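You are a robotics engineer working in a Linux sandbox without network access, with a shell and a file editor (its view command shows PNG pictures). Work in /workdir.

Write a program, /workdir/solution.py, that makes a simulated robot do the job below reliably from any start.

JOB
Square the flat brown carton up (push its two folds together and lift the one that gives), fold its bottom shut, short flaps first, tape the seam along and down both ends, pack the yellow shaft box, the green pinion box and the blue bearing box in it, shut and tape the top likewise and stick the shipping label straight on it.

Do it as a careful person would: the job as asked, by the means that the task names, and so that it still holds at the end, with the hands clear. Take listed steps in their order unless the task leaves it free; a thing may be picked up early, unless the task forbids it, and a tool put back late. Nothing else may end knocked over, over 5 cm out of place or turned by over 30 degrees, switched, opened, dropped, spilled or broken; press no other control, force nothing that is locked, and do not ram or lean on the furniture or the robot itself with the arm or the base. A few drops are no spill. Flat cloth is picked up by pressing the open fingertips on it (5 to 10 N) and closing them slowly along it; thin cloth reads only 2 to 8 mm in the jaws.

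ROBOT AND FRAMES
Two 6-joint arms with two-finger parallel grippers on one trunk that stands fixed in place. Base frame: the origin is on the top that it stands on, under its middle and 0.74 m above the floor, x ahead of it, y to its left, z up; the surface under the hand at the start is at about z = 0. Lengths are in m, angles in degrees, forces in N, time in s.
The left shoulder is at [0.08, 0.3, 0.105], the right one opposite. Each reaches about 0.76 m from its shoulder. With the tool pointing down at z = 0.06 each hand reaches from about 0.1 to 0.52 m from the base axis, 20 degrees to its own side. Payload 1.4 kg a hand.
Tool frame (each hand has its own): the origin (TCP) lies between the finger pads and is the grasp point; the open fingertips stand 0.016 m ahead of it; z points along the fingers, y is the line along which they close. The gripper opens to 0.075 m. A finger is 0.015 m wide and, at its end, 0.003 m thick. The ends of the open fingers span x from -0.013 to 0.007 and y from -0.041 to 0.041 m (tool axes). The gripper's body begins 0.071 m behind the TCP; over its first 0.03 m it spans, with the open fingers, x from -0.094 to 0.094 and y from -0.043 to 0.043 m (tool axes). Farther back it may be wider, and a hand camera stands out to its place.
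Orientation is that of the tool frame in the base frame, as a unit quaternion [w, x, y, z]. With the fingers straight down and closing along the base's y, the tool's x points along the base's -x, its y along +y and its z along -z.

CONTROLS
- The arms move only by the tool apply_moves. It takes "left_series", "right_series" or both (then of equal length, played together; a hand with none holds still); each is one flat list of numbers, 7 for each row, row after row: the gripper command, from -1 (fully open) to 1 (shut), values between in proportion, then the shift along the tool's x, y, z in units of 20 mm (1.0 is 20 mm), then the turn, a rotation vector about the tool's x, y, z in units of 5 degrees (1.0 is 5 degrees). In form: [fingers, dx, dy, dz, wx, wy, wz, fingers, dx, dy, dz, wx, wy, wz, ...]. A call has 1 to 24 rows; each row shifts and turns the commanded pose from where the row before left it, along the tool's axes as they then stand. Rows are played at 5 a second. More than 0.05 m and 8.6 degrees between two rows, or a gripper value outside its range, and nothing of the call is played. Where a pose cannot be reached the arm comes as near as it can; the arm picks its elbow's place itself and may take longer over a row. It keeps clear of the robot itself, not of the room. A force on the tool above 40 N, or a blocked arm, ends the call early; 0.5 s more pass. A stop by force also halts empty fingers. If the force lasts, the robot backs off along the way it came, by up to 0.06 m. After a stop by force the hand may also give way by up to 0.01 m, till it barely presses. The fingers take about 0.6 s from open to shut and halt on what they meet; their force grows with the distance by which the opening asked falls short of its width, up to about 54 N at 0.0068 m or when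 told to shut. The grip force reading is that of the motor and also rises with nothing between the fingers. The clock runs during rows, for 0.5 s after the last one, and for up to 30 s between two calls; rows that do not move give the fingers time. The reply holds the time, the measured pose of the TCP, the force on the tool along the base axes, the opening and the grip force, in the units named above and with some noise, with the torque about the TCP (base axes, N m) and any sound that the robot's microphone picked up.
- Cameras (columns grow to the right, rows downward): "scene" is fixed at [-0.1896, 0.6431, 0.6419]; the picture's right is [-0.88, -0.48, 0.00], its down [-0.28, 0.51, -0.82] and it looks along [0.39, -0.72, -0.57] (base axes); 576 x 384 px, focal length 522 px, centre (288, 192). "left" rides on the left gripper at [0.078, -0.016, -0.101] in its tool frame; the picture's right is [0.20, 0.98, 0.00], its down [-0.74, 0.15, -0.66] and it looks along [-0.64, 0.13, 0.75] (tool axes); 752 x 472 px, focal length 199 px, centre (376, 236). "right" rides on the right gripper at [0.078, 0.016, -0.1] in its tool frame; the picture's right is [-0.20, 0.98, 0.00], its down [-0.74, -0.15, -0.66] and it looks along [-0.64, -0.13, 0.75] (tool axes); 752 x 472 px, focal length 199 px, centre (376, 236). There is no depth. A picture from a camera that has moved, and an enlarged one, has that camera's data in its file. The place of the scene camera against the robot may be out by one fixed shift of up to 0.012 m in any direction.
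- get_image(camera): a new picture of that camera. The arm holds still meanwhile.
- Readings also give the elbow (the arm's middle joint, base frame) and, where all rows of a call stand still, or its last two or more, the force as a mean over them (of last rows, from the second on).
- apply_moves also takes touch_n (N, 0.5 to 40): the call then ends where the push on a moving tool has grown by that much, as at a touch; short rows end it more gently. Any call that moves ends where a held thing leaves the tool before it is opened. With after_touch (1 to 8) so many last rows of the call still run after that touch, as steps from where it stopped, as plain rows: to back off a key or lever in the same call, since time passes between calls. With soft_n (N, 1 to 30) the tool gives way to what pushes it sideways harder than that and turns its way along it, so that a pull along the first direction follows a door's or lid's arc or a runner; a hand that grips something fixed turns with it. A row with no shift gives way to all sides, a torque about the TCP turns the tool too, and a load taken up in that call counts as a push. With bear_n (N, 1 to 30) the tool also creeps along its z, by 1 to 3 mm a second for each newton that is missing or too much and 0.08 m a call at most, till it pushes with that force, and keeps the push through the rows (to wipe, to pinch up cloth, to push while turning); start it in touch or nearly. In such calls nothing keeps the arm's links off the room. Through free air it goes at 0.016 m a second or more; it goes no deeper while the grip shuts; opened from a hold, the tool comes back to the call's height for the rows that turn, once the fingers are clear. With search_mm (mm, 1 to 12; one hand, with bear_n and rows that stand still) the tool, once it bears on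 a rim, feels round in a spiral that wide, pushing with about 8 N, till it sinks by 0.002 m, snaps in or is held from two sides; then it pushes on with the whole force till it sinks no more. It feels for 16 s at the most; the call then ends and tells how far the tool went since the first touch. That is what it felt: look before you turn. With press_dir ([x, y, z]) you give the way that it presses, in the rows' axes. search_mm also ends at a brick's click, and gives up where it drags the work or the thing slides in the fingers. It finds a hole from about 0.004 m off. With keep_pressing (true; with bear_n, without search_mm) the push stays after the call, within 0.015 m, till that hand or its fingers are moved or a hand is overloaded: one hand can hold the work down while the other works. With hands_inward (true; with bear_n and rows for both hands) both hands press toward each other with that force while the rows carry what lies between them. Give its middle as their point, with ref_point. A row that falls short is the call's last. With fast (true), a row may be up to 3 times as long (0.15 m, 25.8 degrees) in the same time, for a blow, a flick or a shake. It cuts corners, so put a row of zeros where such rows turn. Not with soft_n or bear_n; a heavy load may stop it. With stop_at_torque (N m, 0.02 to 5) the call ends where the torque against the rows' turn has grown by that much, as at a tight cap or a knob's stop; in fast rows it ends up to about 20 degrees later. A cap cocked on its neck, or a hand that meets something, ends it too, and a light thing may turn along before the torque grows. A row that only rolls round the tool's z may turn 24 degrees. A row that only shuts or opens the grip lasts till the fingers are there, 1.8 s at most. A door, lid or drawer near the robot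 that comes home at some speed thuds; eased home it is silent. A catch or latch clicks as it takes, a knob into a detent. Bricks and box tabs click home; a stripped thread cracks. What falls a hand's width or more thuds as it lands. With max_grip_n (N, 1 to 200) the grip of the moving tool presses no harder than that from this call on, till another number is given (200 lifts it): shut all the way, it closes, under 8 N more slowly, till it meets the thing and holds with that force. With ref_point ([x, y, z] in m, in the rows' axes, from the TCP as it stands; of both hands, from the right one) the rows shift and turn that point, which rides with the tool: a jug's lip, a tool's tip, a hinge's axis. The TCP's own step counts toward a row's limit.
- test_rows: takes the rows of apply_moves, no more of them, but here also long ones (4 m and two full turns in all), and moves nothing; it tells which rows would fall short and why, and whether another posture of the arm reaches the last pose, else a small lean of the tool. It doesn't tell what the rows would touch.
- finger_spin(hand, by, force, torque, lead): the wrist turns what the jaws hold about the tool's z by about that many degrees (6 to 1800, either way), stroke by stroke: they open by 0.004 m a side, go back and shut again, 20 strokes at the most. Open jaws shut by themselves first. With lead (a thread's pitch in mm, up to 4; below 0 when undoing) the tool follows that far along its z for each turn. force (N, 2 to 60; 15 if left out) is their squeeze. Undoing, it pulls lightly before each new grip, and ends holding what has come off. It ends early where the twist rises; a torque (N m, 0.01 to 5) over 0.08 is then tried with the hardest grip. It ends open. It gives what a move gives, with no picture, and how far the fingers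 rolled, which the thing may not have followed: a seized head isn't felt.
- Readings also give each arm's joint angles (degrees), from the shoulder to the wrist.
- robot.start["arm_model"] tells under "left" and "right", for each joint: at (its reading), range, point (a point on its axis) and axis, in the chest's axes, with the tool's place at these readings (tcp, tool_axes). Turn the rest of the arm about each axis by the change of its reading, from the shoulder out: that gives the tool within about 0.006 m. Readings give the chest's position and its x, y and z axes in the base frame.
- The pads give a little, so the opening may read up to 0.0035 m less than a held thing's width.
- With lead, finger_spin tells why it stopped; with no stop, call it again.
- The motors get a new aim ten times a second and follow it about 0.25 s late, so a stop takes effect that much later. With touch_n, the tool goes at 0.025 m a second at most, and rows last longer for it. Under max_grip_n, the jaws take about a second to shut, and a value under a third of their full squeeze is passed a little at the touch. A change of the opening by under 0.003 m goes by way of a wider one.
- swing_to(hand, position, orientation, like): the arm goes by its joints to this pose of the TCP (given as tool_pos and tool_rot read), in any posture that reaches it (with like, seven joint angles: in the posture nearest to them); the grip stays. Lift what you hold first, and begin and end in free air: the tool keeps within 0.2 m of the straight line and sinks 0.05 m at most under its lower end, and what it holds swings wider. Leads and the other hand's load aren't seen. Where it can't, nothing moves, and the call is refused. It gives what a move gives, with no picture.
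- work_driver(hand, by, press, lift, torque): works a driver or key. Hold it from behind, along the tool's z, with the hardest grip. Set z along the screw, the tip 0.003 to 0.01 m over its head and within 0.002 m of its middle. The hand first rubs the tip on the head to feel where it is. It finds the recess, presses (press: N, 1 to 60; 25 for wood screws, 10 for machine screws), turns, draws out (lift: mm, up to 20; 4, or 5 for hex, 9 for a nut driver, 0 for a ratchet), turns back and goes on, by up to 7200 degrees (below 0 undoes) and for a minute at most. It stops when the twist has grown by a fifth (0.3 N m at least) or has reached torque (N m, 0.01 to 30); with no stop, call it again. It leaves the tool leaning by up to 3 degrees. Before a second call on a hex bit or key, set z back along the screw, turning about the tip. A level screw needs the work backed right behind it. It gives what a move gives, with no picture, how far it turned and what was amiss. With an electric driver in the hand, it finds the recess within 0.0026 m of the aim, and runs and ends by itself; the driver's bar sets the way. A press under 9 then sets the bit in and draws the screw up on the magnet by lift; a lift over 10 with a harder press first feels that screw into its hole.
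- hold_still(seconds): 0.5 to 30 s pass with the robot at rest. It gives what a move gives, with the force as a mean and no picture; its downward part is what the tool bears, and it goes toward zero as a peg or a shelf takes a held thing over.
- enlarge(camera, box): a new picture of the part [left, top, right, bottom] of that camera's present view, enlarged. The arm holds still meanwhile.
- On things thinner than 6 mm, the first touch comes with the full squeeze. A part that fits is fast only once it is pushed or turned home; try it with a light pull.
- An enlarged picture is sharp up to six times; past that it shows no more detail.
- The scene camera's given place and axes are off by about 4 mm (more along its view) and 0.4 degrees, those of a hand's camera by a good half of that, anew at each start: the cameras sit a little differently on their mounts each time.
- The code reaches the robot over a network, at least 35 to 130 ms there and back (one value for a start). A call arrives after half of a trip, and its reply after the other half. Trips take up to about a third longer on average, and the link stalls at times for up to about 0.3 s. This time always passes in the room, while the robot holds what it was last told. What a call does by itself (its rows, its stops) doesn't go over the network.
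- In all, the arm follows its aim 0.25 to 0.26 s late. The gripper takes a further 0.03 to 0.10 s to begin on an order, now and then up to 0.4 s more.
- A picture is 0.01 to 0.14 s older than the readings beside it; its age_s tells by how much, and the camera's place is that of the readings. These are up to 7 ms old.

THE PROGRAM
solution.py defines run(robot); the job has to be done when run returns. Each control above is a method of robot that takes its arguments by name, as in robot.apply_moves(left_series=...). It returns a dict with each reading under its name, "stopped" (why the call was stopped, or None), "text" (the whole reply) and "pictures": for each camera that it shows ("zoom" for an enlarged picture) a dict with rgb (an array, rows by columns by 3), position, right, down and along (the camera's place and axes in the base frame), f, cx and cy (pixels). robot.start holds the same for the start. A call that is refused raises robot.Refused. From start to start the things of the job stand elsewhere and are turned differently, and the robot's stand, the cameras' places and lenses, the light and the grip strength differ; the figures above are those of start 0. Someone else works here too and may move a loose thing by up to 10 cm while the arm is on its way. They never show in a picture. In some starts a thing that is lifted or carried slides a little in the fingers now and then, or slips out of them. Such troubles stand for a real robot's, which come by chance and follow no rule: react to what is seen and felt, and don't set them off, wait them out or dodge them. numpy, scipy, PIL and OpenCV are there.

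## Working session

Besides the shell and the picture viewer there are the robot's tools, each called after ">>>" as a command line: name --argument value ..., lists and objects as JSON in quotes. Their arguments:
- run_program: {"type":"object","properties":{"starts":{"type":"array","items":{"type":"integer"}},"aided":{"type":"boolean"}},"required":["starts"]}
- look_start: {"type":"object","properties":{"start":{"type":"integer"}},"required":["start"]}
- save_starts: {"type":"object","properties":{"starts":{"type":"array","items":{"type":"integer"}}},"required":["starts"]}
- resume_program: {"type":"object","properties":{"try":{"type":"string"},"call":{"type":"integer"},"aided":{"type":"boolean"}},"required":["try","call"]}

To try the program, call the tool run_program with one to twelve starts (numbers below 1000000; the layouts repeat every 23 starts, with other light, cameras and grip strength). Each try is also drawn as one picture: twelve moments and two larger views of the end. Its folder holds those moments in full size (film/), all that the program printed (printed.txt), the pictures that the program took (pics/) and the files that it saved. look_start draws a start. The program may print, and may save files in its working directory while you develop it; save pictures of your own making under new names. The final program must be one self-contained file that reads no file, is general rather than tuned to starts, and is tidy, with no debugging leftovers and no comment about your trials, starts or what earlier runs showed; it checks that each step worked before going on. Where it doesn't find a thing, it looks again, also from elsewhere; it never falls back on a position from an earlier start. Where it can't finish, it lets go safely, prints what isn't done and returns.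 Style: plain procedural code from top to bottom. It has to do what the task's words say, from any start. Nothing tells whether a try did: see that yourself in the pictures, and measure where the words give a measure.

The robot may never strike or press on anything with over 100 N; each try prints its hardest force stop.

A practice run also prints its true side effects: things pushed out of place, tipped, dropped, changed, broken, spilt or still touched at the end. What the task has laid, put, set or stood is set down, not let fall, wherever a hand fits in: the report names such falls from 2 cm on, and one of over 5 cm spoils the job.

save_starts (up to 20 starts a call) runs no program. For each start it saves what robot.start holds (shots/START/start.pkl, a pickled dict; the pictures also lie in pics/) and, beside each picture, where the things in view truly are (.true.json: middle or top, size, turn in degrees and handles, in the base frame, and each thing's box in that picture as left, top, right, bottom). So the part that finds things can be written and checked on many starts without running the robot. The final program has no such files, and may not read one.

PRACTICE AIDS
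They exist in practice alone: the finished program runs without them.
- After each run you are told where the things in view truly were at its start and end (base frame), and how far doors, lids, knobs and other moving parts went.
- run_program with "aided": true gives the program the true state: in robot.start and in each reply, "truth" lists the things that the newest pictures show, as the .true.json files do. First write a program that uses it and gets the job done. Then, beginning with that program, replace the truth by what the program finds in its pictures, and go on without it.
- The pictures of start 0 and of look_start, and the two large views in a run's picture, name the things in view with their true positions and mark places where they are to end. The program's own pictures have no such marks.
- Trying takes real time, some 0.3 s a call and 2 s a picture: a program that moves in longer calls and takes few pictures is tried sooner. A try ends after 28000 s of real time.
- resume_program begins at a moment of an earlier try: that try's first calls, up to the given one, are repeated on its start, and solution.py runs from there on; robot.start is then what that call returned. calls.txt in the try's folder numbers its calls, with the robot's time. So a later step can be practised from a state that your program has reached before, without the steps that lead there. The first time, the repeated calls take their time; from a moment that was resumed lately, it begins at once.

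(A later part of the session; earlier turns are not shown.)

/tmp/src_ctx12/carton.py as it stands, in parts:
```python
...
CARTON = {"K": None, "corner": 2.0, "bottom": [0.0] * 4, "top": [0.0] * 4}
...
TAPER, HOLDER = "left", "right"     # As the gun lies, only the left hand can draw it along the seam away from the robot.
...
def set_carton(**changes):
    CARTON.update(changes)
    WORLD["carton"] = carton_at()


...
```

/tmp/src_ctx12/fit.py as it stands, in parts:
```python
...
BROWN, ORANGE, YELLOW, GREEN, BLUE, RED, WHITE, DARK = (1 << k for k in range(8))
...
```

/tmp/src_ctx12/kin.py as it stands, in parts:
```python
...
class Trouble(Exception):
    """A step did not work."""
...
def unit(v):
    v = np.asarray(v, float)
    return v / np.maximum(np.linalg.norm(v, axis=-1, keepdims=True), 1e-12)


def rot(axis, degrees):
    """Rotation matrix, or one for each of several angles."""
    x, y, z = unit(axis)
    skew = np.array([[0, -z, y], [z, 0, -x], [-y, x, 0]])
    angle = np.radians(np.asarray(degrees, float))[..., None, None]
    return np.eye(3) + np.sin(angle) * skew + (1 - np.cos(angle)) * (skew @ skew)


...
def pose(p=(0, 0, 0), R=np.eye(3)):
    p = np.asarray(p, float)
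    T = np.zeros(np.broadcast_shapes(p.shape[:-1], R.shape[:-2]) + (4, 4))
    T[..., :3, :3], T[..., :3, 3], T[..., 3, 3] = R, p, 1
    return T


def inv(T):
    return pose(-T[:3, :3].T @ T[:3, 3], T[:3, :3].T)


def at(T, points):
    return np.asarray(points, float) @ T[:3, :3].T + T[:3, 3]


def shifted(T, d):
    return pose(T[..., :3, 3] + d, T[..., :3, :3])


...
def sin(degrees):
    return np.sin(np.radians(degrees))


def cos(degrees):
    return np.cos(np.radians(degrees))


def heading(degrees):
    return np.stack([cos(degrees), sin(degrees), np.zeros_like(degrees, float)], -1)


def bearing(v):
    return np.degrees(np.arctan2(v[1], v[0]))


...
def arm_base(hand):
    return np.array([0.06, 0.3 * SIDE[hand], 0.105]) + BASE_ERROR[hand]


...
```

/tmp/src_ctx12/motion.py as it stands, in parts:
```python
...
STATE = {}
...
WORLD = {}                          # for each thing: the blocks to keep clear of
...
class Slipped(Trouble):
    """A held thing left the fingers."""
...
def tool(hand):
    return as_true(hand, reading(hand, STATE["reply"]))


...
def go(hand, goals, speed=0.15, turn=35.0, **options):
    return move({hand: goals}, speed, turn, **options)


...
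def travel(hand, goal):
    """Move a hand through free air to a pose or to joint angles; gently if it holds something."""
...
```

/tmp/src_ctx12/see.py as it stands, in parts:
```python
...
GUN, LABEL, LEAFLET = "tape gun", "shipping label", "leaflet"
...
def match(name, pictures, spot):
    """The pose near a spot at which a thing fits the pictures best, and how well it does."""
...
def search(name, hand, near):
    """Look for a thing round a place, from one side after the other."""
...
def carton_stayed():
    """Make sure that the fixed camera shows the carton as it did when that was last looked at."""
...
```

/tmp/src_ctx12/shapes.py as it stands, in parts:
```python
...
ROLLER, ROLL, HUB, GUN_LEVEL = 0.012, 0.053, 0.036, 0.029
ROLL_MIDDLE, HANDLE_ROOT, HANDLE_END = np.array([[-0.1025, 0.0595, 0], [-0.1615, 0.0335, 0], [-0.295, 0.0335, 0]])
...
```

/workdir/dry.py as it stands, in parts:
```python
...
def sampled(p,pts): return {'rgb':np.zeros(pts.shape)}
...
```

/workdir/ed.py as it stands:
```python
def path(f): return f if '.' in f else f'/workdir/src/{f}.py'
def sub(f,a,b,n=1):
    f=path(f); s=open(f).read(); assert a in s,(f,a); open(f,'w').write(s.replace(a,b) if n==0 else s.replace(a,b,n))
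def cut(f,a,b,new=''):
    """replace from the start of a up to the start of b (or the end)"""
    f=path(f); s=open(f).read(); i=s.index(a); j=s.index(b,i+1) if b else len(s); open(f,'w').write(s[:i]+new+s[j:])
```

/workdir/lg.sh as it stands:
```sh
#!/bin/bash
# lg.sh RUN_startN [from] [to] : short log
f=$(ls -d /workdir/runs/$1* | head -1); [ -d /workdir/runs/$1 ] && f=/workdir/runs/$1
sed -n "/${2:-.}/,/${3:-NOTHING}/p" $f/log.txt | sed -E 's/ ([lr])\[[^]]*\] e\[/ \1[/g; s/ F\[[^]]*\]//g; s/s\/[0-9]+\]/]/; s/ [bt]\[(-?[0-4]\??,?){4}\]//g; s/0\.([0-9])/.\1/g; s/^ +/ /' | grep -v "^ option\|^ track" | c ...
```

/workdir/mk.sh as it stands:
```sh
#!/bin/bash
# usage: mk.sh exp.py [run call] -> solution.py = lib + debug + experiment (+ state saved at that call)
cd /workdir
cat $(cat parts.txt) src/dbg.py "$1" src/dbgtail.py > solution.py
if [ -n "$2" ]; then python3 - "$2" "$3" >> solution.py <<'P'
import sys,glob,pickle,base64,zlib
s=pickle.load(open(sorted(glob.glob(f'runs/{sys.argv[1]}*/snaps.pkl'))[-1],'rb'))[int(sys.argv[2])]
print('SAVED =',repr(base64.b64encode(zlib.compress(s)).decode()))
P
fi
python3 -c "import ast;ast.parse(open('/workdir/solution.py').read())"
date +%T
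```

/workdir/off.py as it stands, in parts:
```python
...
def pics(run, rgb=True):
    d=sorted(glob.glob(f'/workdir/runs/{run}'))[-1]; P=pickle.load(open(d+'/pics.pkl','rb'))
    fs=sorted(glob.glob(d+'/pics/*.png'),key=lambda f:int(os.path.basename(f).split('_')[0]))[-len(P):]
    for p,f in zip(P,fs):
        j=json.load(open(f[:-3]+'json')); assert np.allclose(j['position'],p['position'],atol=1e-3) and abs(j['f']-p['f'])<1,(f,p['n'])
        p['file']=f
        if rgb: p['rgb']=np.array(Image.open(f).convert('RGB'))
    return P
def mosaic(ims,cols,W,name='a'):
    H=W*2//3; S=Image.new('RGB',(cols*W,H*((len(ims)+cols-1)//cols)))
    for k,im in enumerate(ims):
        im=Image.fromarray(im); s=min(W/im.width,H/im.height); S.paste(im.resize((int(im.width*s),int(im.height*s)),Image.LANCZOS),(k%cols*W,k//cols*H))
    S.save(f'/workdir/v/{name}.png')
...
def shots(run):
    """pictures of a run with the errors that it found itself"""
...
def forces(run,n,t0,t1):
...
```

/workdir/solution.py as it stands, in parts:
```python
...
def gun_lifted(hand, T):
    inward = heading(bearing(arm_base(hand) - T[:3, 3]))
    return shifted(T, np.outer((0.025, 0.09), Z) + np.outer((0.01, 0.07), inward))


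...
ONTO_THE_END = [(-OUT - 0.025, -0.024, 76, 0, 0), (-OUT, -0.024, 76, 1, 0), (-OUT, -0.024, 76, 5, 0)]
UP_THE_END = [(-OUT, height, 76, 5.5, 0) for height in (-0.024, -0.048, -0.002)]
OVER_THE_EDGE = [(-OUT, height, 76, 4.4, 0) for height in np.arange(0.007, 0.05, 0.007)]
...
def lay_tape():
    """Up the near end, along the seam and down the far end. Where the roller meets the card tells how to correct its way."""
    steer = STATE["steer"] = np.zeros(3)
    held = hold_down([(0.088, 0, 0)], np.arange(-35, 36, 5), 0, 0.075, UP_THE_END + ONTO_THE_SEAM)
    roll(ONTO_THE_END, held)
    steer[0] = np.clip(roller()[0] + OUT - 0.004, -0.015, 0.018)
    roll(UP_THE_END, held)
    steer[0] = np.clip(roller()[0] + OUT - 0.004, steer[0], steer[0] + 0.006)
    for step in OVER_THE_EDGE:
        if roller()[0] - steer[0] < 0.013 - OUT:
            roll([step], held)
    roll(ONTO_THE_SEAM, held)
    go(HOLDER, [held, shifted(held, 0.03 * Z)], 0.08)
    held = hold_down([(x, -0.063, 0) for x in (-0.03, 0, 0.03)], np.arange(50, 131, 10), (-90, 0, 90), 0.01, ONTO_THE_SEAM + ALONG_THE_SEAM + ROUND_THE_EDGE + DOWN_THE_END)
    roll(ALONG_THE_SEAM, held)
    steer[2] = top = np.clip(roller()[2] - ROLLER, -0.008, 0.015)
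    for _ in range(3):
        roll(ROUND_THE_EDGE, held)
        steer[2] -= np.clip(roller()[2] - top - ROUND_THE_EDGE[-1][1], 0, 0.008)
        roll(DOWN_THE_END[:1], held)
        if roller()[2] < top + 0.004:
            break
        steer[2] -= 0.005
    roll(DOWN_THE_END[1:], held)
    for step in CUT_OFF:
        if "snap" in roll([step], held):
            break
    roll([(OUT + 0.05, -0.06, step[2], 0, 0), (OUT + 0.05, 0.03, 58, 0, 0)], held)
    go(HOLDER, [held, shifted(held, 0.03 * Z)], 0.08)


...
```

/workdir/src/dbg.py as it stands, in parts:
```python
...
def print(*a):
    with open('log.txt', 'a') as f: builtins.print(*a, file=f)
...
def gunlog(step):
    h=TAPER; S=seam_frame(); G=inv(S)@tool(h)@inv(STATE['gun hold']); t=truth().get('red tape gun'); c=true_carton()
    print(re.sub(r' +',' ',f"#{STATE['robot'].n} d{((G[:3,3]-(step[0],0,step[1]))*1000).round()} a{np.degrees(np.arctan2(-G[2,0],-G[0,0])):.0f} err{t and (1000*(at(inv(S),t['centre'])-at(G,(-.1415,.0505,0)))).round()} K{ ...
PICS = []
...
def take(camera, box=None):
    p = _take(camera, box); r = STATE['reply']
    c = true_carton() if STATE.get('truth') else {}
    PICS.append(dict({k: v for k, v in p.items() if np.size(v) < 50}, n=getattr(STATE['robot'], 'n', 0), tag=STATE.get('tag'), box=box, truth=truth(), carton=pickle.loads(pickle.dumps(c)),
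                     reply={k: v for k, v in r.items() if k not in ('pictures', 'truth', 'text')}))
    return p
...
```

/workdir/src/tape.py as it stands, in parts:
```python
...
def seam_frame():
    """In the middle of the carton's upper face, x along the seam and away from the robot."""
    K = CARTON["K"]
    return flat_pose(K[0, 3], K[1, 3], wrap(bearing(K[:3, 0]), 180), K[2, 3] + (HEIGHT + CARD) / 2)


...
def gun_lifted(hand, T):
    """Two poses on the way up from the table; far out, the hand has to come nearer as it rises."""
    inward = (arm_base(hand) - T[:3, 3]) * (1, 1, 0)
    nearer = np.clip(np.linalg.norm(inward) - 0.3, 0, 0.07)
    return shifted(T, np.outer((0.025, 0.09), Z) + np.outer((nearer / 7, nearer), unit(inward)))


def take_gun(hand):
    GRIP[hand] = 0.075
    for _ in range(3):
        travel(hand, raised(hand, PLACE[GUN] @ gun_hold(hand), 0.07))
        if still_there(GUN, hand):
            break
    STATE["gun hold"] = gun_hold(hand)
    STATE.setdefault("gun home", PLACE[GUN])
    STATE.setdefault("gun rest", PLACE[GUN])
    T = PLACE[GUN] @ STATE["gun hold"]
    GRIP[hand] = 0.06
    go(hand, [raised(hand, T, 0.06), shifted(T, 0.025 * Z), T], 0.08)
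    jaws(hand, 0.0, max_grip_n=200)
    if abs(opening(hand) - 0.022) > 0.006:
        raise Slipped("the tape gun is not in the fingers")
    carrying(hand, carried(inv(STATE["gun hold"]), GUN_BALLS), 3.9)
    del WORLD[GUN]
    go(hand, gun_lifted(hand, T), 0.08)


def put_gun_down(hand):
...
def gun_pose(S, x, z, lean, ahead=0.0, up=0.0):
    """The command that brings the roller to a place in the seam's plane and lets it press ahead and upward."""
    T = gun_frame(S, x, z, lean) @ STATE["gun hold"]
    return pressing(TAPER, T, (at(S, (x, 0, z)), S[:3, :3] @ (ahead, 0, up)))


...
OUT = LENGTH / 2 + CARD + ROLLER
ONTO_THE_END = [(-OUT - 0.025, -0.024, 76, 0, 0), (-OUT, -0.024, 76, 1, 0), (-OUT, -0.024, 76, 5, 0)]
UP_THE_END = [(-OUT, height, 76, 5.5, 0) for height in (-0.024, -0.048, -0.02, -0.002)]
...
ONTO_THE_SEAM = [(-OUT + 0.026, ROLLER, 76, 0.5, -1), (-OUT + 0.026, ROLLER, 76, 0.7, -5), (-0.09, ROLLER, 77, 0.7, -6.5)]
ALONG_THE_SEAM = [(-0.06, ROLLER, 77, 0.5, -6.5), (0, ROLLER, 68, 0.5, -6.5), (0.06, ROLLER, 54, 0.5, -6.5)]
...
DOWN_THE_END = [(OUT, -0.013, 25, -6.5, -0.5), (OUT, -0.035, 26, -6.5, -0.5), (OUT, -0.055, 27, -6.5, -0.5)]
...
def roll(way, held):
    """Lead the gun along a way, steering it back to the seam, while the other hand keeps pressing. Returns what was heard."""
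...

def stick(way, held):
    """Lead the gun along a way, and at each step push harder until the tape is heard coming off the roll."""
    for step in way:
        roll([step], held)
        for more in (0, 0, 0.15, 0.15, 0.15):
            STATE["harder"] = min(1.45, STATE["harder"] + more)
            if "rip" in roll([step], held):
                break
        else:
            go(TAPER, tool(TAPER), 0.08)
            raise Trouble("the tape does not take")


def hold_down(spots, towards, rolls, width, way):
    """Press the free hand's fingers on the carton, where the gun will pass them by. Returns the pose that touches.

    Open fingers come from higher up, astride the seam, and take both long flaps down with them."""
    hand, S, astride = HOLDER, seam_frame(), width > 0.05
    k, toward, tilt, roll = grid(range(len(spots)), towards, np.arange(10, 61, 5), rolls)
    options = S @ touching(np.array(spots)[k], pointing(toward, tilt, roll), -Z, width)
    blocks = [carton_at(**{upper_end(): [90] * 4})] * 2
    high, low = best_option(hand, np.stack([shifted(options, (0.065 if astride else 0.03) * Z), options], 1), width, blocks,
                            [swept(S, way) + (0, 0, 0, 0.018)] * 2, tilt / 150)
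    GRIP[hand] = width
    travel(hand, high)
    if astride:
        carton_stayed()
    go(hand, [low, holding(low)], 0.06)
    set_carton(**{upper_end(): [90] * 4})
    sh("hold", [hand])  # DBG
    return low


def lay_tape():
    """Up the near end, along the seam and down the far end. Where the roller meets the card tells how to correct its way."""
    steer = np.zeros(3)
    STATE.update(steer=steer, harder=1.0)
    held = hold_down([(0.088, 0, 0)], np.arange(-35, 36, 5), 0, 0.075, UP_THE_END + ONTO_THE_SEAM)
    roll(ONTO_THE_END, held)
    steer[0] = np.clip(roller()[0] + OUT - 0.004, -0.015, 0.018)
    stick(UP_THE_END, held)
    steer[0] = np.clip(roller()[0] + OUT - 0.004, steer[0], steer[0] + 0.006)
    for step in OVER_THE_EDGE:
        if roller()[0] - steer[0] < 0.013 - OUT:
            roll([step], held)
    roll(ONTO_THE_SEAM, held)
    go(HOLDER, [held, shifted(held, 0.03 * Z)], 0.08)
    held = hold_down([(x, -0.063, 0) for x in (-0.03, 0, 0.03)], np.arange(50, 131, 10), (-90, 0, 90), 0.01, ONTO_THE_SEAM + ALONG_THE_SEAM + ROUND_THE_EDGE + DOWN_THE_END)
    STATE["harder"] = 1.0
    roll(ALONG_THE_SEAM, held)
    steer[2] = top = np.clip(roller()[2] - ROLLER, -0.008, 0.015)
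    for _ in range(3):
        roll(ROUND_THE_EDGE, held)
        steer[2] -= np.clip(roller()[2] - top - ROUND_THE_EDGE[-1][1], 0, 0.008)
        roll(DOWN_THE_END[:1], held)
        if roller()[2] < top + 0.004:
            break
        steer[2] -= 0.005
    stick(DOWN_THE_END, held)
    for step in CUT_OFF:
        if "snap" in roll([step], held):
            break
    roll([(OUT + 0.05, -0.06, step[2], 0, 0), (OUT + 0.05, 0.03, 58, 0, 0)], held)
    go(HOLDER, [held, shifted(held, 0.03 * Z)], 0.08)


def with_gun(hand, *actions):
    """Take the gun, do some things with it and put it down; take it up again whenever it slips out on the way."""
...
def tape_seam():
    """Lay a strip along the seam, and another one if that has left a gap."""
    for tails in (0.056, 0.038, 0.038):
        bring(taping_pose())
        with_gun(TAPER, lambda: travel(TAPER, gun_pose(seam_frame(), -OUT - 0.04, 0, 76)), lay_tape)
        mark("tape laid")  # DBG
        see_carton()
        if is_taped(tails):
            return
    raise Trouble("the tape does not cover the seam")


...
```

```bash
cd /workdir; python3 - <<'E'
exec(open('ed.py').read())
sub('tape','''    STATE["harder"] = 1.0
    roll(ALONG_THE_SEAM, held)
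''','''    roll(ALONG_THE_SEAM, held)
''')
sub('tape','''    roll(ONTO_THE_SEAM, held)
''','''    STATE["harder"] = 1.0
    roll(ONTO_THE_SEAM, held)
''')
sub('tape','''    del WORLD[GUN]
''','''    del WORLD[GUN]
    take(hand)  # DBG
''')
sub('tape','''    if astride:
        carton_stayed()
''','''    if astride:
        take(TAPER); take(HOLDER)  # DBG
        carton_stayed()
''')
E
cat > exp/e34.py <<'E'
def run(robot):
    tape_seam()
E
./mk.sh exp/e34.py 071_start27 214
```

```text
09:36:51
```

>>> resume_program --try "071_start27" --call 214 --aided true

```text
start 27: the program ran to its end; ended at 383 s after 27 calls; force stops 0; side effects: spares carton back bottom is still touched; spares carton front bottom is still touched; spares gun is still touched; picture: runs/072_start27/film.png
truly, at the start (base frame, m): flat brown carton middle [0.184, 0.192, 0.002], turned 97.0 degrees; yellow shaft box middle [0.103, -0.1, 0.017], turned -80.0 degrees; flat brown carton inside top [0.229, 0.198, 0.089], turned 97.0 degrees; green pinion box middle [0.255, -0.172, 0.015], turned 33.0 degrees; blue bearing box middle [0.215, -0.051, 0.01], turned 134.0 degrees; shipping label middle [0.001, 0.66, 0.075], turned 103.0 degrees; flat brown carton front bottom flap middle [0.277, 0.204, 0.002], turned to 0.0 degrees (shut 90.0, open 0.0); flat brown carton back bottom flap middle [0.255, 0.372, 0.012], turned to 0.0 degrees (shut 90.0, open 0.0); flat brown carton left bottom flap middle [0.278, 0.169, 0.009], turned to 0.0 degrees (shut 90.0, open 0.0); flat brown carton back wall middle [0.162, 0.36, 0.012], turned to 178.0 degrees (shut 90.0, open 0.0); flat brown carton left wall middle [0.189, 0.157, 0.009], turned to 2.0 degrees (shut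 90.0, open 0.0); flat brown carton front top flap middle [0.091, 0.18, 0.002], turned to 0.0 degrees (shut 90.0, open 0.0); flat brown carton back top flap middle [0.069, 0.348, 0.012], turned to 0.0 degrees (shut 90.0, open 0.0); flat brown carton left top flap middle [0.1, 0.145, 0.009], turned to 0.0 degrees (shut 90.0, open 0.0)
truly, at the end (base frame, m): flat brown carton middle [0.29, -0.096, 0.136], turned 25.0 degrees; flat brown carton inside top [0.253, -0.017, 0.181], turned 25.0 degrees; blue bearing box middle [0.208, -0.31, 0.01], turned 1.0 degrees; shipping label middle [0.001, 0.66, 0.075], turned 103.0 degrees; flat brown carton right bottom flap middle [0.327, 0.019, 0.183], turned to 90.0 degrees (shut 90.0, open 0.0); red tape gun middle [0.106, -0.067, 0.309], turned -157.0 degrees; flat brown carton back bottom flap middle [0.241, 0.025, 0.187], turned to 90.3 degrees (shut 90.0, open 0.0); flat brown carton right wall middle [0.366, 0.036, 0.136], turned to 87.8 degrees (shut 90.0, open 0.0); flat brown carton front bottom flap middle [0.272, -0.057, 0.187], turned to 90.3 degrees (shut 90.0, open 0.0); flat brown carton left bottom flap middle [0.186, -0.051, 0.184], turned to 90.0 degrees (shut 90.0, open 0.0); flat brown carton front top flap middle [0.288, -0.092, 0.043], turned to 5.2 degrees (shut 90.0, open 0.0)
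truly, parts that move: flat brown carton front bottom flap turns from 90 (shut) to 0 (open) degrees: 0 at the start, 0 to 90.3 on the way, 90.3 at the end; flat brown carton back bottom flap turns from 90 (shut) to 0 (open) degrees: 0 at the start, 0 to 90.3 on the way, 90.3 at the end; flat brown carton left bottom flap turns from 90 (shut) to 0 (open) degrees: 0 at the start, 0 to 148.4 on the way, 90 at the end; flat brown carton back wall turns from 90 (shut) to 0 (open) degrees: 178 at the start, 45 to 178 on the way, 92.2 at the end; flat brown carton left wall turns from 90 (shut) to 0 (open) degrees: 2 at the start, 2 to 135 on the way, 88.2 at the end; flat brown carton front top flap turns from 90 (shut) to 0 (open) degrees: 0 at the start, -1.7 to 5.3 on the way, 5.2 at the end; flat brown carton back top flap turns from 90 (shut) to 0 (open) degrees: 0 at the start, -1.9 to 3.5 on the way, -1.9 at the end; flat brown carton left top flap turns from 90 (shut) to 0 (open) degrees: 0 at the start, -1.2 to 1.9 on the way, 1.2 at the end
```

```bash
cd /workdir; ./lg.sh 072_start27; python3 - <<'E'
exec(open('off.py').read())
forces('072_start27',232,370,390)
P=pics('072_start27')
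mosaic([p['rgb'] for p in P[1:5]],2,600)
E
```

```text
 TEXT 338 taken
 saw tape gun left [.104 .585] .92 err [7 6] -.5
[372] hold: r[32 49 71] 19d | K[.255 -.015 .136] yaw25 up-z~0 c88 b[90,90,90,90] t[-0?,5,1?,-2]
#232 d[-3 5 0] a77 err[-4 -2 -7] K[-6 -14] 0 
#233 d[-1 1 1] a78 err[-5 -1 -6] K[-6 -14] 0 
#234 d[2 0 1] a78 err[-7 -1 -6] K[-6 -14] 0 
#235 d[2 1 1] a78 err[-6 -1 -6] K[-6 -14] 0 
#236 d[2 1 1] a78 err[-6 -1 -6] K[-6 -14] 0 
#237 d[2 1 1] a78 err[-6 -1 -6] K[-6 -14] 0 
#238 d[3 1 0] a78 err[-7 -1 -5] K[-6 -14] 0 1.15 
#239 d[3 1 0] a78 err[-7 -1 -5] K[-6 -14] 0 1.3 
#240 d[4 0 0] a79 err[-7 -2 -5] K[-5 -15] 1 1.45 
 File "solution.py", line 2088, in tape_seam
 with_gun(TAPER, lambda: travel(TAPER, gun_pose(seam_frame(), -OUT - .04, 0, 76)), lay_tape)
 File "solution.py", line 2045, in with_gun
 action()
 File "solution.py", line 2011, in lay_tape
 stick(UP_THE_END, held)
 File "solution.py", line 1980, in stick
 raise Trouble("the tape does not take")
<run_path>.Trouble: the tape does not take

== call 241: end
372 r [81 2 0] f[ 0.1 -0.8 -13.6] F[ 0 -3 -10]
374 l [-164 5 -24] f[-0.1 -3.8 -2. ] F[1 2 3] tq[ 2.6 0.1 0.5 -0.1 -0.2 0.3] | r [81 2 0] f[ 1. -0.4 -12.1] F[ -1 -2 -11]
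375 l [-137 1 -23] f[ 0.7 -3.2 -1.8] F[1 1 4] tq[ 3. -0.1 0.8 -0. -0.1 0.1] | r [80 3 -1] f[ 0.2 -0.9 -13.6] F[ 1 1 -10]
376 l [-134 0 -23] f[ 4.4 -2.9 -1.7] F[5 0 3] tq[ 4. 0.3 0.3 0.3 0.5 -0.7] | r [81 2 0] f[ -1.2 -1. -12.6] F[ -5 -2 -11]
377 l [-134 1 -23] f[ 4.7 -3.4 -2. ] F[ 4 -1 3] tq[ 3.8 0.6 0.3 0.4 0.6 -0.8] | r [81 2 0] f[ -1.4 -1. -12.4] F[ -3 -1 -10]
378 l [-134 1 -23] f[ 4.7 -3.8 -2.2] F[4 0 4] tq[ 3.9 0.7 0.2 0.3 0.6 -0.8] | r [81 2 0] f[ -1.4 -1. -12.4] F[ -2 -2 -10]
379 l [-134 1 -23] f[ 4.7 -4. -2.3] F[ 4 -1 4] tq[ 3.9 0.9 0.2 0.3 0.6 -0.8] | r [81 2 0] f[ -1.4 -1. -12.4] F[ -2 -1 -10]
380 l [-133 1 -24] f[ 5.4 -4. -2.3] F[ 6 -3 5] tq[ 4.2 0.8 0.2 0.4 0.7 -1. ] | r [81 2 0] f[ -1.6 -1.1 -12.3] F[ -2 -2 -10]
381 l [-133 1 -24] f[ 6.2 -4.4 -2.5] F[7 1 3] tq[ 4.5 0.9 0.2 0.4 0.8 -1.1] | r [80 3 0] f[ -1.7 -1.3 -12.1] F[ -3 0 -10]
382 l [-132 0 -24] f[ 7. -4.4 -2.5] F[6 2 2] tq[ 4.9 0.9 0.3 0.5 0.9 -1.3] | r [80 3 0] f[ -2.1 -1.3 -11.9] F[ -3 -1 -10]
383 l [-140 3 -22] f[ 0.7 -2.2 -1.2] F[-1 0 6] tq[ 1.8 0.5 -0.2 0. 0.1 0. ]
```

View /workdir/v/a.png

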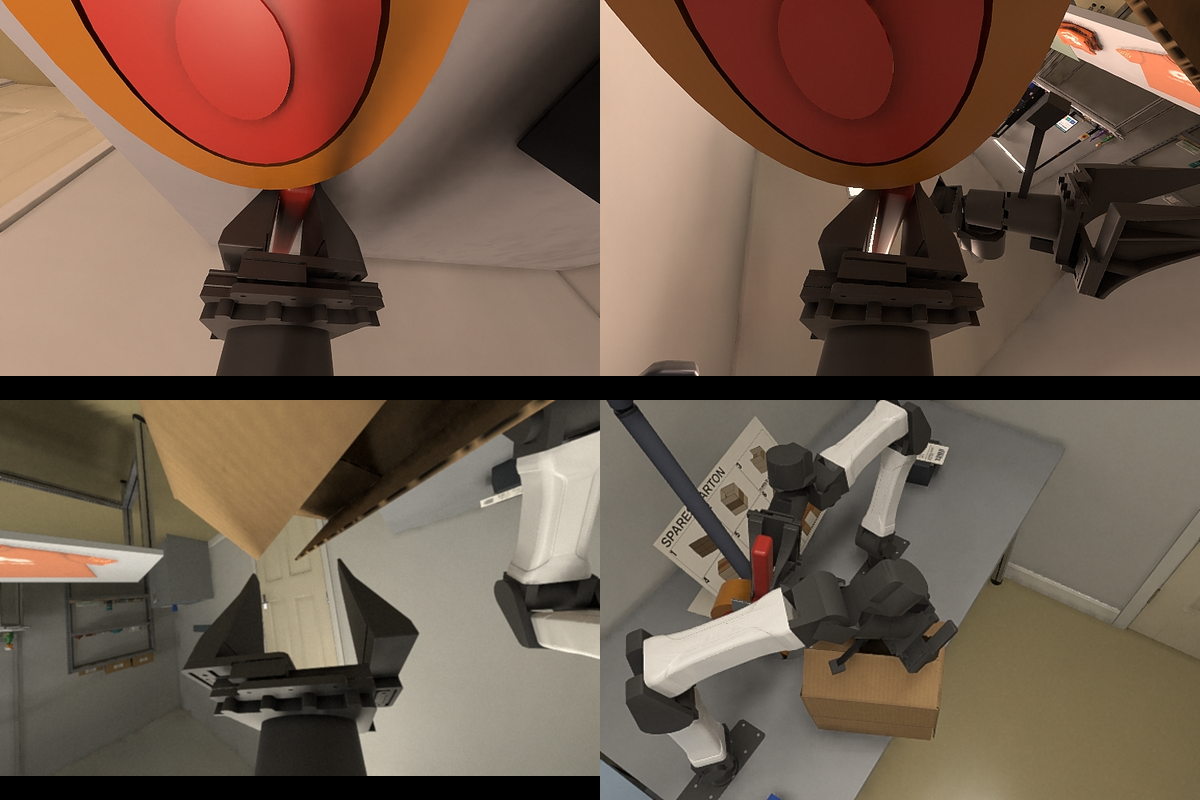

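```bash
cd /workdir; cat > /tmp/lat.py <<'E'
import re,glob,numpy as np
rows=[]
for f in sorted(glob.glob('/workdir/runs/06[6-9]*/log.txt')+glob.glob('/workdir/runs/07[01]*/log.txt')):
    L=open(f).read().splitlines(); lastK=None; err=None; i=0; on=False
    for i,l in enumerate(L):
        m=re.search(r'K\[([^\]]*)\] yaw(-?\d+)',l)
        if 'tape laid' in l or 'trouble' in l: on=False
        if m and 'hold:' in l and not on:
            on=True
            K=np.array(m.group(1).split(),float); y=int(m.group(2)); d=(K-lastK[0])[:2]*1000; c,s=np.cos(np.radians(25)),np.sin(np.radians(25))
            st=[]
            for l2 in L[i+1:i+12]:
                m2=re.match(r'#\d+ d\[([^\]]*)\] a\S+ err\[([^\]]*)\] K\[([^\]]*)\] (-?\d+)(.*)',l2)
                if m2:
                    dd,e,k=[np.array(m2.group(j).split(),float) for j in (1,2,3)]
                    st.append((round(dd[1]+e[1]-(k[1]-124*np.sin(np.radians(int(m2.group(4)))))),'r' if 'rip' in m2.group(5) else ''))
            print(f.split('/')[3].replace('start',''),'est',err,'drag',round(d[0]*c+d[1]*s),round(-d[0]*s+d[1]*c),y-lastK[1],'lat',' '.join(f'{a}{b}' for a,b in st[2:7]))
        if m: lastK=(np.array(m.group(1).split(),float),int(m.group(2)))
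        m=re.search(r'carton .* err \[([^\]]*)\] \[([^\]]*)\]',l)
        if m: err=[int(float(v)) for v in m.group(1).split()[:2]+m.group(2).split()[2:]]
E
python3 /tmp/lat.py
```

```text
067_10 est [3, 2, -1] drag 0 -1 1 lat 4r 3 1r 5r -2
067_10 est [1, -1, 0] drag 0 0 0 lat 20r 24r
067_10 est [2, -3, -2] drag 0 0 0 lat 21r 36r
067_10 est [2, -2, 0] drag 0 -1 1 lat 17
067_11 est [1, 0, 2] drag 0 0 0 lat -3 -4 3r 9r 2r
067_11 est [1, -2, 1] drag 1 0 0 lat -4r -4 -4r 0r -3
067_11 est [0, -1, 1] drag 0 0 0 lat -3r -2 -3r 3r 0r
067_14 est [0, 0, 1] drag 0 -2 0 lat 8r 6 5r 8r 5
067_14 est [-1, -3, 1] drag 0 1 1 lat 4r 1 -2r 3r -1
067_15 est [0, 1, 0] drag 1 0 0 lat 2r 3 3r 5r 4
067_15 est [-1, -2, 1] drag 0 0 0 lat -2r -2 -5r 2r 0
067_7 est [1, 0, 1] drag 0 3 -2 lat 
067_7 est [1, -1, 0] drag -1 -2 0 lat 1r 22 33r
067_7 est [0, -3, 0] drag 0 -1 0 lat 4r 4 2r 4r 0
068_16 est [2, -1, 1] drag 0 -1 0 lat 3r 2 4r 10r 4
068_16 est [1, -2, 0] drag -1 0 0 lat 1r 3 1r 4r -2
068_16 est [0, -2, 1] drag 0 0 0 lat 1r 1 -1r 6r -1r
068_16 est [0, -4, 0] drag 0 1 0 lat 0r 0 -1r 5r 4
068_18 est [1, -3, 4] drag -10 -9 -1 lat 0r 0 -2r 3r 17
068_18 est [0, -2, 5] drag 7 -10 -3 lat 
068_18 est [0, -4, 5] drag 0 -2 0 lat -11r -12 -9 -6r -8r
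068_19 est [1, 3, 0] drag 0 -3 0 lat 9r 9 7r 10r 6
068_19 est [0, 2, 1] drag 0 0 0 lat -17 -17 -17 -13 -17
068_19 est [0, 1, 1] drag 0 -1 0 lat -1r 0 -1r 3r -4r
068_20 est [2, 4, -3] drag -1 -2 0 lat 11r 10 8r 14r 9
068_20 est [1, 2, -1] drag 0 0 0 lat 3r 3 -1r 6r 1r
068_21 est [4, -2, 0] drag 0 0 0 lat 3r 3 3r 8r 3
068_21 est [4, -6, 2] drag 0 0 0 lat -3r -2 -6r -5r -6
068_22 est [3, 1, 1] drag 0 0 0 lat 1r 10 9r 14r 12
068_22 est [2, 0, 1] drag -1 0 -1 lat 0r 1 -2r 2r 0
069_12 est [2, 0, 0] drag 1 0 0 lat -6r -6 -1r -2r -5
069_12 est [3, 0, -1] drag 0 0 0 lat 0r 1 -2r 1r -1
069_18 est [0, -2, 2] drag 0 -1 1 lat 2r 2 -1r 6r 5
069_18 est [2, -2, 1] drag -11 -6 -3 lat -2r 0 -3r 2r -1
069_9 est [2, 6, 0] drag 1 0 0 lat 6r 6 2 2r 1r
069_9 est [1, 3, 0] drag 0 0 0 lat 0r 0 -1r 4r 0r
070_23 est [4, 2, -1] drag 1 -4 0 lat 7r 6 6r 12r 11
070_24 est [1, -1, 0] drag 4 -3 2 lat 11r 9 4r 9r 0
070_24 est [-1, -3, 0] drag 0 0 0 lat 2r 3 1r 8r 6
070_30 est [2, 1, 0] drag 0 1 0 lat 6r 13 10r 16r 10
070_30 est [0, -1, 0] drag 0 -1 1 lat -3r -3 -3r 2r 1
070_33 est [1, 2, -1] drag 0 0 0 lat 2r 2 1r 5r 1
070_33 est [-2, -1, 0] drag 0 0 0 lat 1r -2 -5r -2r -5r
070_35 est [2, 1, 0] drag 0 1 -1 lat 3r 3 3r 7r 7r
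071_27 est [3, 7, 0] drag -1 -9 0 lat 13 13 13r 16 15
071_27 est [3, 7, 0] drag -4 3 2 lat 13r 13 13 18 16
071_27 est [2, 5, 0] drag -1 0 0 lat 5r 13 13 18 16
071_27 est [2, 3, 0] drag -1 0 0 lat 3 3 2r 6r 0
071_27 est [1, 5, -1] drag 0 0 0 lat 4r 4 2r 6r 3
071_28 est [2, 1, -1] drag 0 -1 0 lat 11r 11 7r 7r 5r
071_28 est [1, -2, 1] drag 0 0 0 lat -1 2r 3 -1r 6r
071_39 est [1, -4, 1] drag 0 -1 0 lat 2r 0 2r 8r 5
071_39 est [0, -3, 0] drag 2 8 3 lat 4r 0 -2r -2r -6
071_39 est [0, -4, 0] drag 0 0 0 lat -5r -4 -5r 1r -6
071_46 est [4, 0, -1] drag 1 0 0 lat -29 -22 -24 -17 -18
071_46 est [1, 2, -1] drag -63 -21 2 lat 23 24 18 36 37
071_46 est [3, 3, -1] drag 0 0 0 lat -1r -1 -5r -1r -1
071_46 est [2, 1, -2] drag 0 -1 0 lat 0r 1 -1r 3r 1
071_46 est [2, 1, 0] drag 1 0 0 lat -1r -1 -2r 3r -1
071_48 est [0, -1, 0] drag 1 0 1 lat -5r -6 -8r 0r -5
071_48 est [0, 0, 1] drag -24 -6 1 lat 
071_48 est [-1, 6, -1] drag 0 0 0 lat -2 -2 -4 2r 0
071_48 est [0, 2, 0] drag 1 4 0 lat -3r -4 -6r 0r -4
071_58 est [1, 0, 0] drag 0 1 0 lat 1r 0 -1r 5r -4
071_58 est [1, 2, 1] drag 0 0 0 lat 1r 0 -3r 2r -1
```

```bash
cd /workdir; cp /tmp/src_ctx12/tape.py src/tape.py; sed -n 1,75p src/pictures.py; sed -n 1,46p src/fit.py; for d in runs/06[7-9]* runs/07[01]*; do grep -h "^#" $d/log.txt | grep -B1 -A0 " a2[5-8] " | awk '/ a2[3-8] /{printf "%s", ($0~/rip/)?"r":"-"} /^--/{printf " "}'; echo -n " | "; done
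```

```text
# ---------------------------------------------------------------- pictures

CAMERA_ERROR = {camera: pose() for camera in ("left", "right", "scene")}


def given_pose(picture):
    R = np.column_stack([picture["right"], picture["down"], picture["along"]])
    return pose(picture["position"], Rotation.from_matrix(R).as_matrix())


def camera_pose(picture):
    """Where the camera truly was, as far as that is known by now."""
    camera, T = picture["camera"], given_pose(picture)
    if camera in SIDE:
        T = as_true(camera, T @ inv(EYE[camera])) @ EYE[camera]
    return T @ CAMERA_ERROR[camera]


def project(picture, points):
    p = at(inv(picture["pose"]), points)
    return p[..., :2] / np.maximum(p[..., 2:], 1e-3) * picture["f"] + (picture["cx"] - 0.5, picture["cy"] - 0.5)


def rays(picture, pixels):
    xy = (np.asarray(pixels, float) - (picture["cx"] - 0.5, picture["cy"] - 0.5)) / picture["f"]
    return np.concatenate([xy, np.ones_like(xy[..., :1])], -1) @ picture["pose"][:3, :3].T


def on_level(picture, pixels, height):
    d, eye = rays(picture, pixels), picture["pose"][:3, 3]
    return eye + d * ((height - eye[2]) / np.minimum(d[..., 2:], -1e-3))


def covered(picture, balls):
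    """The pixels on which some balls show."""
    mask = np.zeros(picture["rgb"].shape[:2], np.uint8)
    balls = balls[at(inv(picture["pose"]), balls[:, :3])[:, 2] > 1.2 * balls[:, 3]]
    rims = frame(balls[:, :3] - picture["pose"][:3, 3], picture["pose"][:3, 1]) @ heading(np.arange(0, 360, 30)).T
    for ball, rim in zip(balls, rims):
        cv2.fillConvexPoly(mask, np.int32(np.clip(project(picture, ball[:3] + ball[3] * rim.T), -9000, 9000)), 1)
    return mask > 0


def take(camera, box=None):
    """A new picture, with the camera's true pose and the pixels that the robot itself may hide."""
    robot = STATE["robot"]
    if camera in SIDE and not STATE["still"]:
        pause(0.5)
    if box is None:
        reply = robot.get_image(camera=camera)
    else:
        reply = robot.enlarge(camera=camera, box=[int(round(v)) for v in box])
    if "truth" in reply: STATE["truth"] = reply["truth"]; SEEN.update(truth())  # DBG
    return prepared(dict(reply["pictures"][camera if box is None else "zoom"], camera=camera))


def prepared(picture):
    camera = picture["camera"]
    picture["pose"] = camera_pose(picture)
    parts = [body_now(hand) + (0, 0, 0, 0.005 if hand == camera else 0.012) for hand in SIDE]
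    picture["robot"] = covered(picture, np.vstack(parts + [foot_balls(hand) for hand in SIDE] + [MAST]))
    return picture


def scene_near(place, size):
    """The scene camera's picture, enlarged round a place."""
    whole = STATE["scene"]
    centre = np.array([whole["cx"], whole["cy"]])
    half = centre * min(1.0, size / 2 * whole["f"] / whole["cy"] / np.linalg.norm(whole["pose"][:3, 3] - place))
    middle = np.clip(project(whole, place), half, 2 * centre - half)
    return take("scene", [*(middle - half), *(middle + half)])




# ---------------------------------------------------------------- matching shapes to pictures
# A shape is a list of convex parts, each with its colour; they are painted one over the other.

BROWN, ORANGE, YELLOW, GREEN, BLUE, RED, WHITE, DARK = (1 << k for k in range(8))
# For each colour: its range of hues, and its least strength where it is darker and where it is lighter than the table.
HUES = {BROWN: (-67, -45, 0.23, 0.23), ORANGE: (-70, -45, 0.66, 0.66), YELLOW: (-98, -72, 0.55, 0.12),
        GREEN: (-162, -122, 0.33, 0.12), BLUE: (100, 145, 0.33, 0.45), RED: (-28, 8, 0.45, 0.3)}
TINT = {}       # for each camera: how it shows the grey table


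def pixel_grid(shape):
    return np.stack(np.meshgrid(np.arange(shape[1]), np.arange(shape[0])), -1)


def learn_tints(pictures):
    samples = {camera: [] for camera in CAMERA_ERROR}
    for p in pictures:
        rgb, spot = p["rgb"] + 1.0, on_level(p, pixel_grid(p["rgb"].shape), 0)
        table = np.all(np.abs(spot - 0.17 * X) < (0.17, 0.38, 0.01), -1) & ~p["robot"] & (rgb.min(-1) > np.maximum(50, 0.68 * rgb.max(-1)))
        samples[p["camera"]].append(rgb[table] / rgb[table][:, 1:2])
    TINT.update({camera: np.median(np.vstack(found), 0) for camera, found in samples.items()})


def colours(picture, rgb, seen):
    """For each pixel the sum of the colours that it may be called."""
    rgb = (cv2.GaussianBlur(np.float32(rgb), (0, 0), 0.7) + 1) / np.float32(TINT[picture["camera"]])
    u, v = np.log(rgb[..., 0] / rgb[..., 1]), np.log(rgb[..., 2] / rgb[..., 1])
    hue, strength, light = np.degrees(np.arctan2(v, u)), np.hypot(u, v), rgb.max(-1)
    grey = seen & (strength < 0.2)
    level = np.percentile(light[grey], 60) if grey.any() else 128
    masks = {colour: (hue > low) & (hue < high) & (strength > np.interp(light / level, (0.9, 1.2), least)) & (light > 25)
             for colour, (low, high, *least) in HUES.items()}
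    masks.update({WHITE: grey & (light > min(1.2 * level, 245)), DARK: (strength < 0.3) & (light < 0.62 * level)})
    return np.uint8(sum(colour * (mask & seen) for colour, mask in masks.items()))


def sampled(picture, points):
    """What a picture shows at a grid of places: the picture's part, where it shows any, and the colours."""
    uv = np.float32(np.clip(project(picture, points), -9, 9000))
    seen = cv2.remap(np.uint8(~picture["robot"]), uv, None, cv2.INTER_NEAREST) > 0
    rgb = cv2.remap(picture["rgb"], uv, None, cv2.INTER_LINEAR, borderMode=cv2.BORDER_REPLICATE)
    return {"rgb": rgb, "seen": np.uint8(255 * seen), "colours": colours(picture, rgb, seen)}


rr | rr rr | rr rr | rr rr | rr |  | rr r rr | rr | rr rr | rr rr | rr rr | rr rr |  | rr | rr rr |  | rr rr | rr | rr rr |  | rr rr | rr rr | -rr | rr rr rr rr rr | rr -rr | rr rr rr | -- rr rr | rr -- rr | -rr rr | 
```

```bash
cd /workdir; python3 - <<'E'
exec(open('ed.py').read())
sub('tape','''    inward = heading(bearing(arm_base(hand) - T[:3, 3]))
    return shifted(T, np.outer((0.025, 0.09), Z) + np.outer((0.01, 0.07), inward))
''','''    """Two poses on the way up from the table; far out, the hand has to come nearer as it rises."""
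    inward = (arm_base(hand) - T[:3, 3]) * (1, 1, 0)
    nearer = np.clip(np.linalg.norm(inward) - 0.3, 0, 0.07)
    return shifted(T, np.outer((0.025, 0.09), Z) + np.outer((nearer / 7, nearer), unit(inward)))


def roll_colours(hand):
    """What the hand's camera shows on each square millimetre of the held gun's roll."""
    x, y = np.mgrid[-ROLL:ROLL:0.001, -ROLL:ROLL:0.001]
    picture = take(hand)
    picture["robot"][:] = False
    side = at(tool(hand) @ inv(STATE["gun hold"]), ROLL_MIDDLE + np.stack([x, y, 0 * x + 0.025], -1))
    return sampled(picture, side)["colours"] * (np.hypot(x, y) < ROLL - 0.006)


def gun_stayed(hand):
    """Make sure that the red hub shows as it did when the gun was taken; if not, the gun has slid and is laid down."""
    before, now = STATE["roll"], roll_colours(hand)
    changed = np.count_nonzero((before | now) & (RED | ORANGE) == RED | ORANGE)
    print("   hub", changed, np.count_nonzero(before & RED), np.count_nonzero(now & RED), np.count_nonzero(now & ORANGE))  # DBG
    if changed > 120:
        put_gun_down(hand)
        raise Slipped("the tape gun has slid in the fingers")
''')
sub('tape','''    del WORLD[GUN]
''','''    STATE["roll"] = roll_colours(hand)
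    del WORLD[GUN]
''')
sub('tape','''UP_THE_END = [(-OUT, height, 76, 5.5, 0) for height in (-0.024, -0.048, -0.002)]''','''UP_THE_END = [(-OUT, -0.048, 76, 5.5, 0), (-OUT, -0.025, 76, 5.5, 0), (-OUT, -0.002, 76, 5.5, 0)]''')
sub('tape','''def hold_down(''','''def stick(way, held):
    """Roll from a way's first place to its last. If no tape is heard coming off, the seam must lie to one side."""
    for aside in (0, -0.011, 0.022, -0.033):
        set_carton(K=shifted(CARTON["K"], aside * seam_frame()[:3, 1]))
        if aside: print("   stop: aside", aside)  # DBG
        roll(way[:1], held)
        if "rip" in roll(way[1:], held):
            return
    go(TAPER, tool(TAPER), 0.08)
    raise Trouble("the tape does not take")


def hold_down(''')
sub('tape','''    roll(ONTO_THE_END, held)''','''    stick(ONTO_THE_END, held)''')
sub('tape','''    roll(UP_THE_END, held)''','''    stick(UP_THE_END, held)''')
sub('tape','''    roll(ONTO_THE_SEAM, held)''','''    stick(ONTO_THE_SEAM, held)''')
sub('tape','''    roll(DOWN_THE_END[1:], held)''','''    stick(DOWN_THE_END, held)''')
sub('tape','''def lay_tape():''','''def bring_gun():
    carton_stayed()
    travel(TAPER, gun_pose(seam_frame(), -OUT - 0.04, 0, 76))
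    gun_stayed(TAPER)


def lay_tape():''')
sub('tape','''with_gun(TAPER, lambda: travel(TAPER, gun_pose(seam_frame(), -OUT - 0.04, 0, 76)), lay_tape)''','''with_gun(TAPER, bring_gun, lay_tape)''')
E
sed -i "s/ {STATE\['harder'\]>1 and round(STATE\['harder'\],2) or ''}//" src/dbg.py; grep -c harder src/dbg.py
python3 - <<'E'
exec(open('/workdir/off.py').read())
P=shots('072_start27'); out=[]
for p in P[1:3]:
    STATE['reply']=p['reply']; take=lambda h: p
    c=roll_colours('left'); out.append(c); print(np.count_nonzero(c&RED),np.count_nonzero(c&ORANGE))
print(np.count_nonzero((out[0]|out[1])&(RED|ORANGE)==RED|ORANGE))
H=STATE['gun hold']
for a in (-4,-3,-2,-1,1,2,3,4):
    STATE['gun hold']=H@pose(R=rot(Y,a)); c=roll_colours('left'); print(a,np.count_nonzero((out[0]|c)&(RED|ORANGE)==RED|ORANGE),end='; ')
for a in (0.003,0.006):
  for ax in (X,Z):
    STATE['gun hold']=H@pose(a*ax); c=roll_colours('left'); print(a,np.count_nonzero((out[0]|c)&(RED|ORANGE)==RED|ORANGE),end='; ')
E
grep -n "heard" dry.py
```

```text
0
3175 1479
3227 1369
95
-4 441; -3 312; -2 185; -1 104; 1 155; 2 269; 3 411; 4 523; 0.003 203; 0.003 183; 0.006 465; 0.006 407; 
```

```bash
cd /workdir; python3 - <<'E'
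exec(open('ed.py').read())
sub('tape','''    changed = np.count_nonzero((before | now) & (RED | ORANGE) == RED | ORANGE)
''','''    changed = cv2.erode(np.uint8((before | now) & (RED | ORANGE) == RED | ORANGE), np.ones((2, 2))).sum()
''')
exec(open('/workdir/off.py').read())
P=shots('072_start27'); out=[]
ch=lambda a,b: cv2.erode(np.uint8((a | b) & (RED | ORANGE) == RED | ORANGE), np.ones((2, 2))).sum()
for p in P[1:3]:
    STATE['reply']=p['reply']; take=lambda h: p
    c=roll_colours('left'); out.append(c)
print(ch(*out))
H=STATE['gun hold']
for a in (-6,-4,-3,-2,-1,1,2,3,4,6):
    STATE['gun hold']=H@pose(R=rot(Y,a)); c=roll_colours('left'); print(a,ch(out[0],c),end='; ')
for a in (0.003,0.006):
  for ax in (X,Z):
    STATE['gun hold']=H@pose(a*ax); c=roll_colours('left'); print(a,ch(out[0],c),end='; ')
E
cat dry.py
```

```text
7
-6 577; -4 295; -3 180; -2 80; -1 20; 1 37; 2 116; 3 226; 4 338; 6 517; 0.003 63; 0.003 86; 0.006 307; 0.006 272; # kinematic dry run: python3 dry.py START [-q]
import sys,json,pickle,time,builtins
start=int(sys.argv[1]); quiet='-q' in sys.argv
exec(compile(open('/workdir/solution.py').read(),'solution.py','exec'))
def print(*a):
    s=' '.join(map(str,a))
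    if not quiet or (re.search(r'cost .*?(\d\d|[2-9])\.\d\d ',s)) or any(w in s for w in ('clipped','Error','Trouble','File','ot done','Could not')): builtins.print(s[:170] if "File" not in s else s)
RNG=np.random.default_rng(start)
class Fake:
    class Refused(Exception): pass
    def __init__(s):
        s.start=pickle.load(open(f'/workdir/shots/{start}/start.pkl','rb'))
        s.truth={}; s.start0=s.start
        for c in ('scene','left','right'):
            for t in json.load(open(f'/workdir/shots/{start}/pics/000_{c}.true.json'))['things']: s.truth[t['name']]=t
        if start==4: s.truth.update(pickle.load(open('/workdir/runs/058_start4/pics.pkl','rb'))[0]['truth'])
        s.start['truth']=list(s.truth.values()); s.r=dict(s.start); STATE['reply']=s.r; s.T={h:tool(h) for h in SIDE}; s.calls=0
        if 'SAVED' in globals():
            import zlib,base64; v=pickle.loads(zlib.decompress(base64.b64decode(SAVED))); s.T=dict(v.get('TOLD',v['AIM'])); s.start=s.reply(); s.w=0.022
    def reply(s):
        s.calls+=1
        for h in SIDE:
            x,y,z,w=Rotation.from_matrix(s.T[h][:3,:3]).as_quat(); s.r[h+'_tool_pos']=s.T[h][:3,3].copy(); s.r[h+'_tool_rot']=[w,x,y,z]
        s.r['text']=''; return dict(s.r)
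    def apply_moves(s,fast=False,**k):
        for h in SIDE:
            if h+'_series' in k:
                rows=np.reshape(k[h+'_series'],(-1,7))
                for r in rows:
                    if np.linalg.norm(r[1:4])*0.02>0.05*(3 if fast else 1) or np.linalg.norm(r[4:])*5>8.6*(3 if fast else 1) or abs(r[0])>1: raise s.Refused(f'row {r}')
                    s.T[h]=s.T[h]@pose(r[1:4]*0.02,turned_by(np.radians(r[4:]*5)))
                s.r[h+'_width']=(1-r[0])*0.0375
                if r[0]>0.99:
                    near=[n for n in BOXES if n in PLACE and n not in STATE['packed'] and np.linalg.norm(PLACE[n][:3,3]-AIM[h][:3,3])<(0.06 if "yellow" in n else 0.02)]
                    if near: s.w=BOXES[near[0]][1]
                    elif GUN in PLACE and gap(PLACE[GUN]@GUN_HOLD,AIM[h])[0]<0.03: s.w=0.022
                    elif not len(LOAD[h]): continue
                    s.r[h+'_width']=s.w
        s.r['clock']+=len(rows)*0.2+0.6; return s.reply()
    def test_rows(s,**k): return {'text':''}
    def hold_still(s,seconds): s.r['clock']+=seconds; return s.reply()
    def get_image(s,camera): return {'pictures':{camera:s.start['pictures'][camera]}}
    def enlarge(s,camera,box): return {'pictures':{'zoom':s.start['pictures'][camera]}}
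def take(camera,box=None):
    p=dict(f.start0['pictures'][camera],camera=camera); p['pose']=given_pose(p); return p
def solve_errors(p): pass
def learn_tints(p): pass
def lab(t): pass
def see_carton(*a,**k):
    overview()
    if '-n' in sys.argv and sys._getframe(1).f_code.co_name in ('bring','draw_to_middle'): set_carton(K=moved(CARTON['K'],RNG.normal(size=3)*(0.008,0.008,3)))
    if CARTON['corner']==85:
        c=89 if STATE.get('again') else 79; STATE['again']=1; set_carton(K=sheared(c),corner=c)
def find_flat_carton(p):
    c=true_carton(); set_carton(K=c['K'],corner=c['corner'])
def table_edge(p,n): return flat_pose(0.644 if n>0.3 else 0.315 if start==4 else 0.37,0,0)
def see_leaflet(*a): pass
def find_leaflet(p,m):
    if start in (0,2,12): T=true_pose(LEAFLET); T[2,3]=0; put_leaflet(T)
def carton_stayed(): pass
def look_inside(): look(STATE['packer'], at(floor_frame(), 0.36 * Z), floor_frame()[:3, 3])
_bl=is_taped
def sampled(p,pts): return {'rgb':np.zeros(pts.shape)}
def is_taped(t): _bl(t); return True
def check_label(): h=OTHER[labeller()]; look(h, at(seam_frame(), (0, 0.06*SIDE[h], 0.2)), label_frame()[:3,3])
def roller(): return np.array([STATE['step'][0]+0.005+0.02*(STATE['step'][1]>0.02),0,STATE['step'][1]+0.003])
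def spot_in(n,*a):
    if n not in PLACE: put(n,true_pose(n) if true_pose(n) is not None else flat_pose(0.3,-0.3,0,0.01))
    return True
def gunlog(s): STATE['step']=s
def sh(tag,*a): print(f"[{STATE['reply']['clock']:.0f}s/{time.time()-T0:.0f}]",tag)
import os; os.chdir('/tmp')
f=Fake(); run(f); builtins.print(start,'clock',round(f.r['clock']),'calls',f.calls,'cpu',round(time.time()-T0))
```

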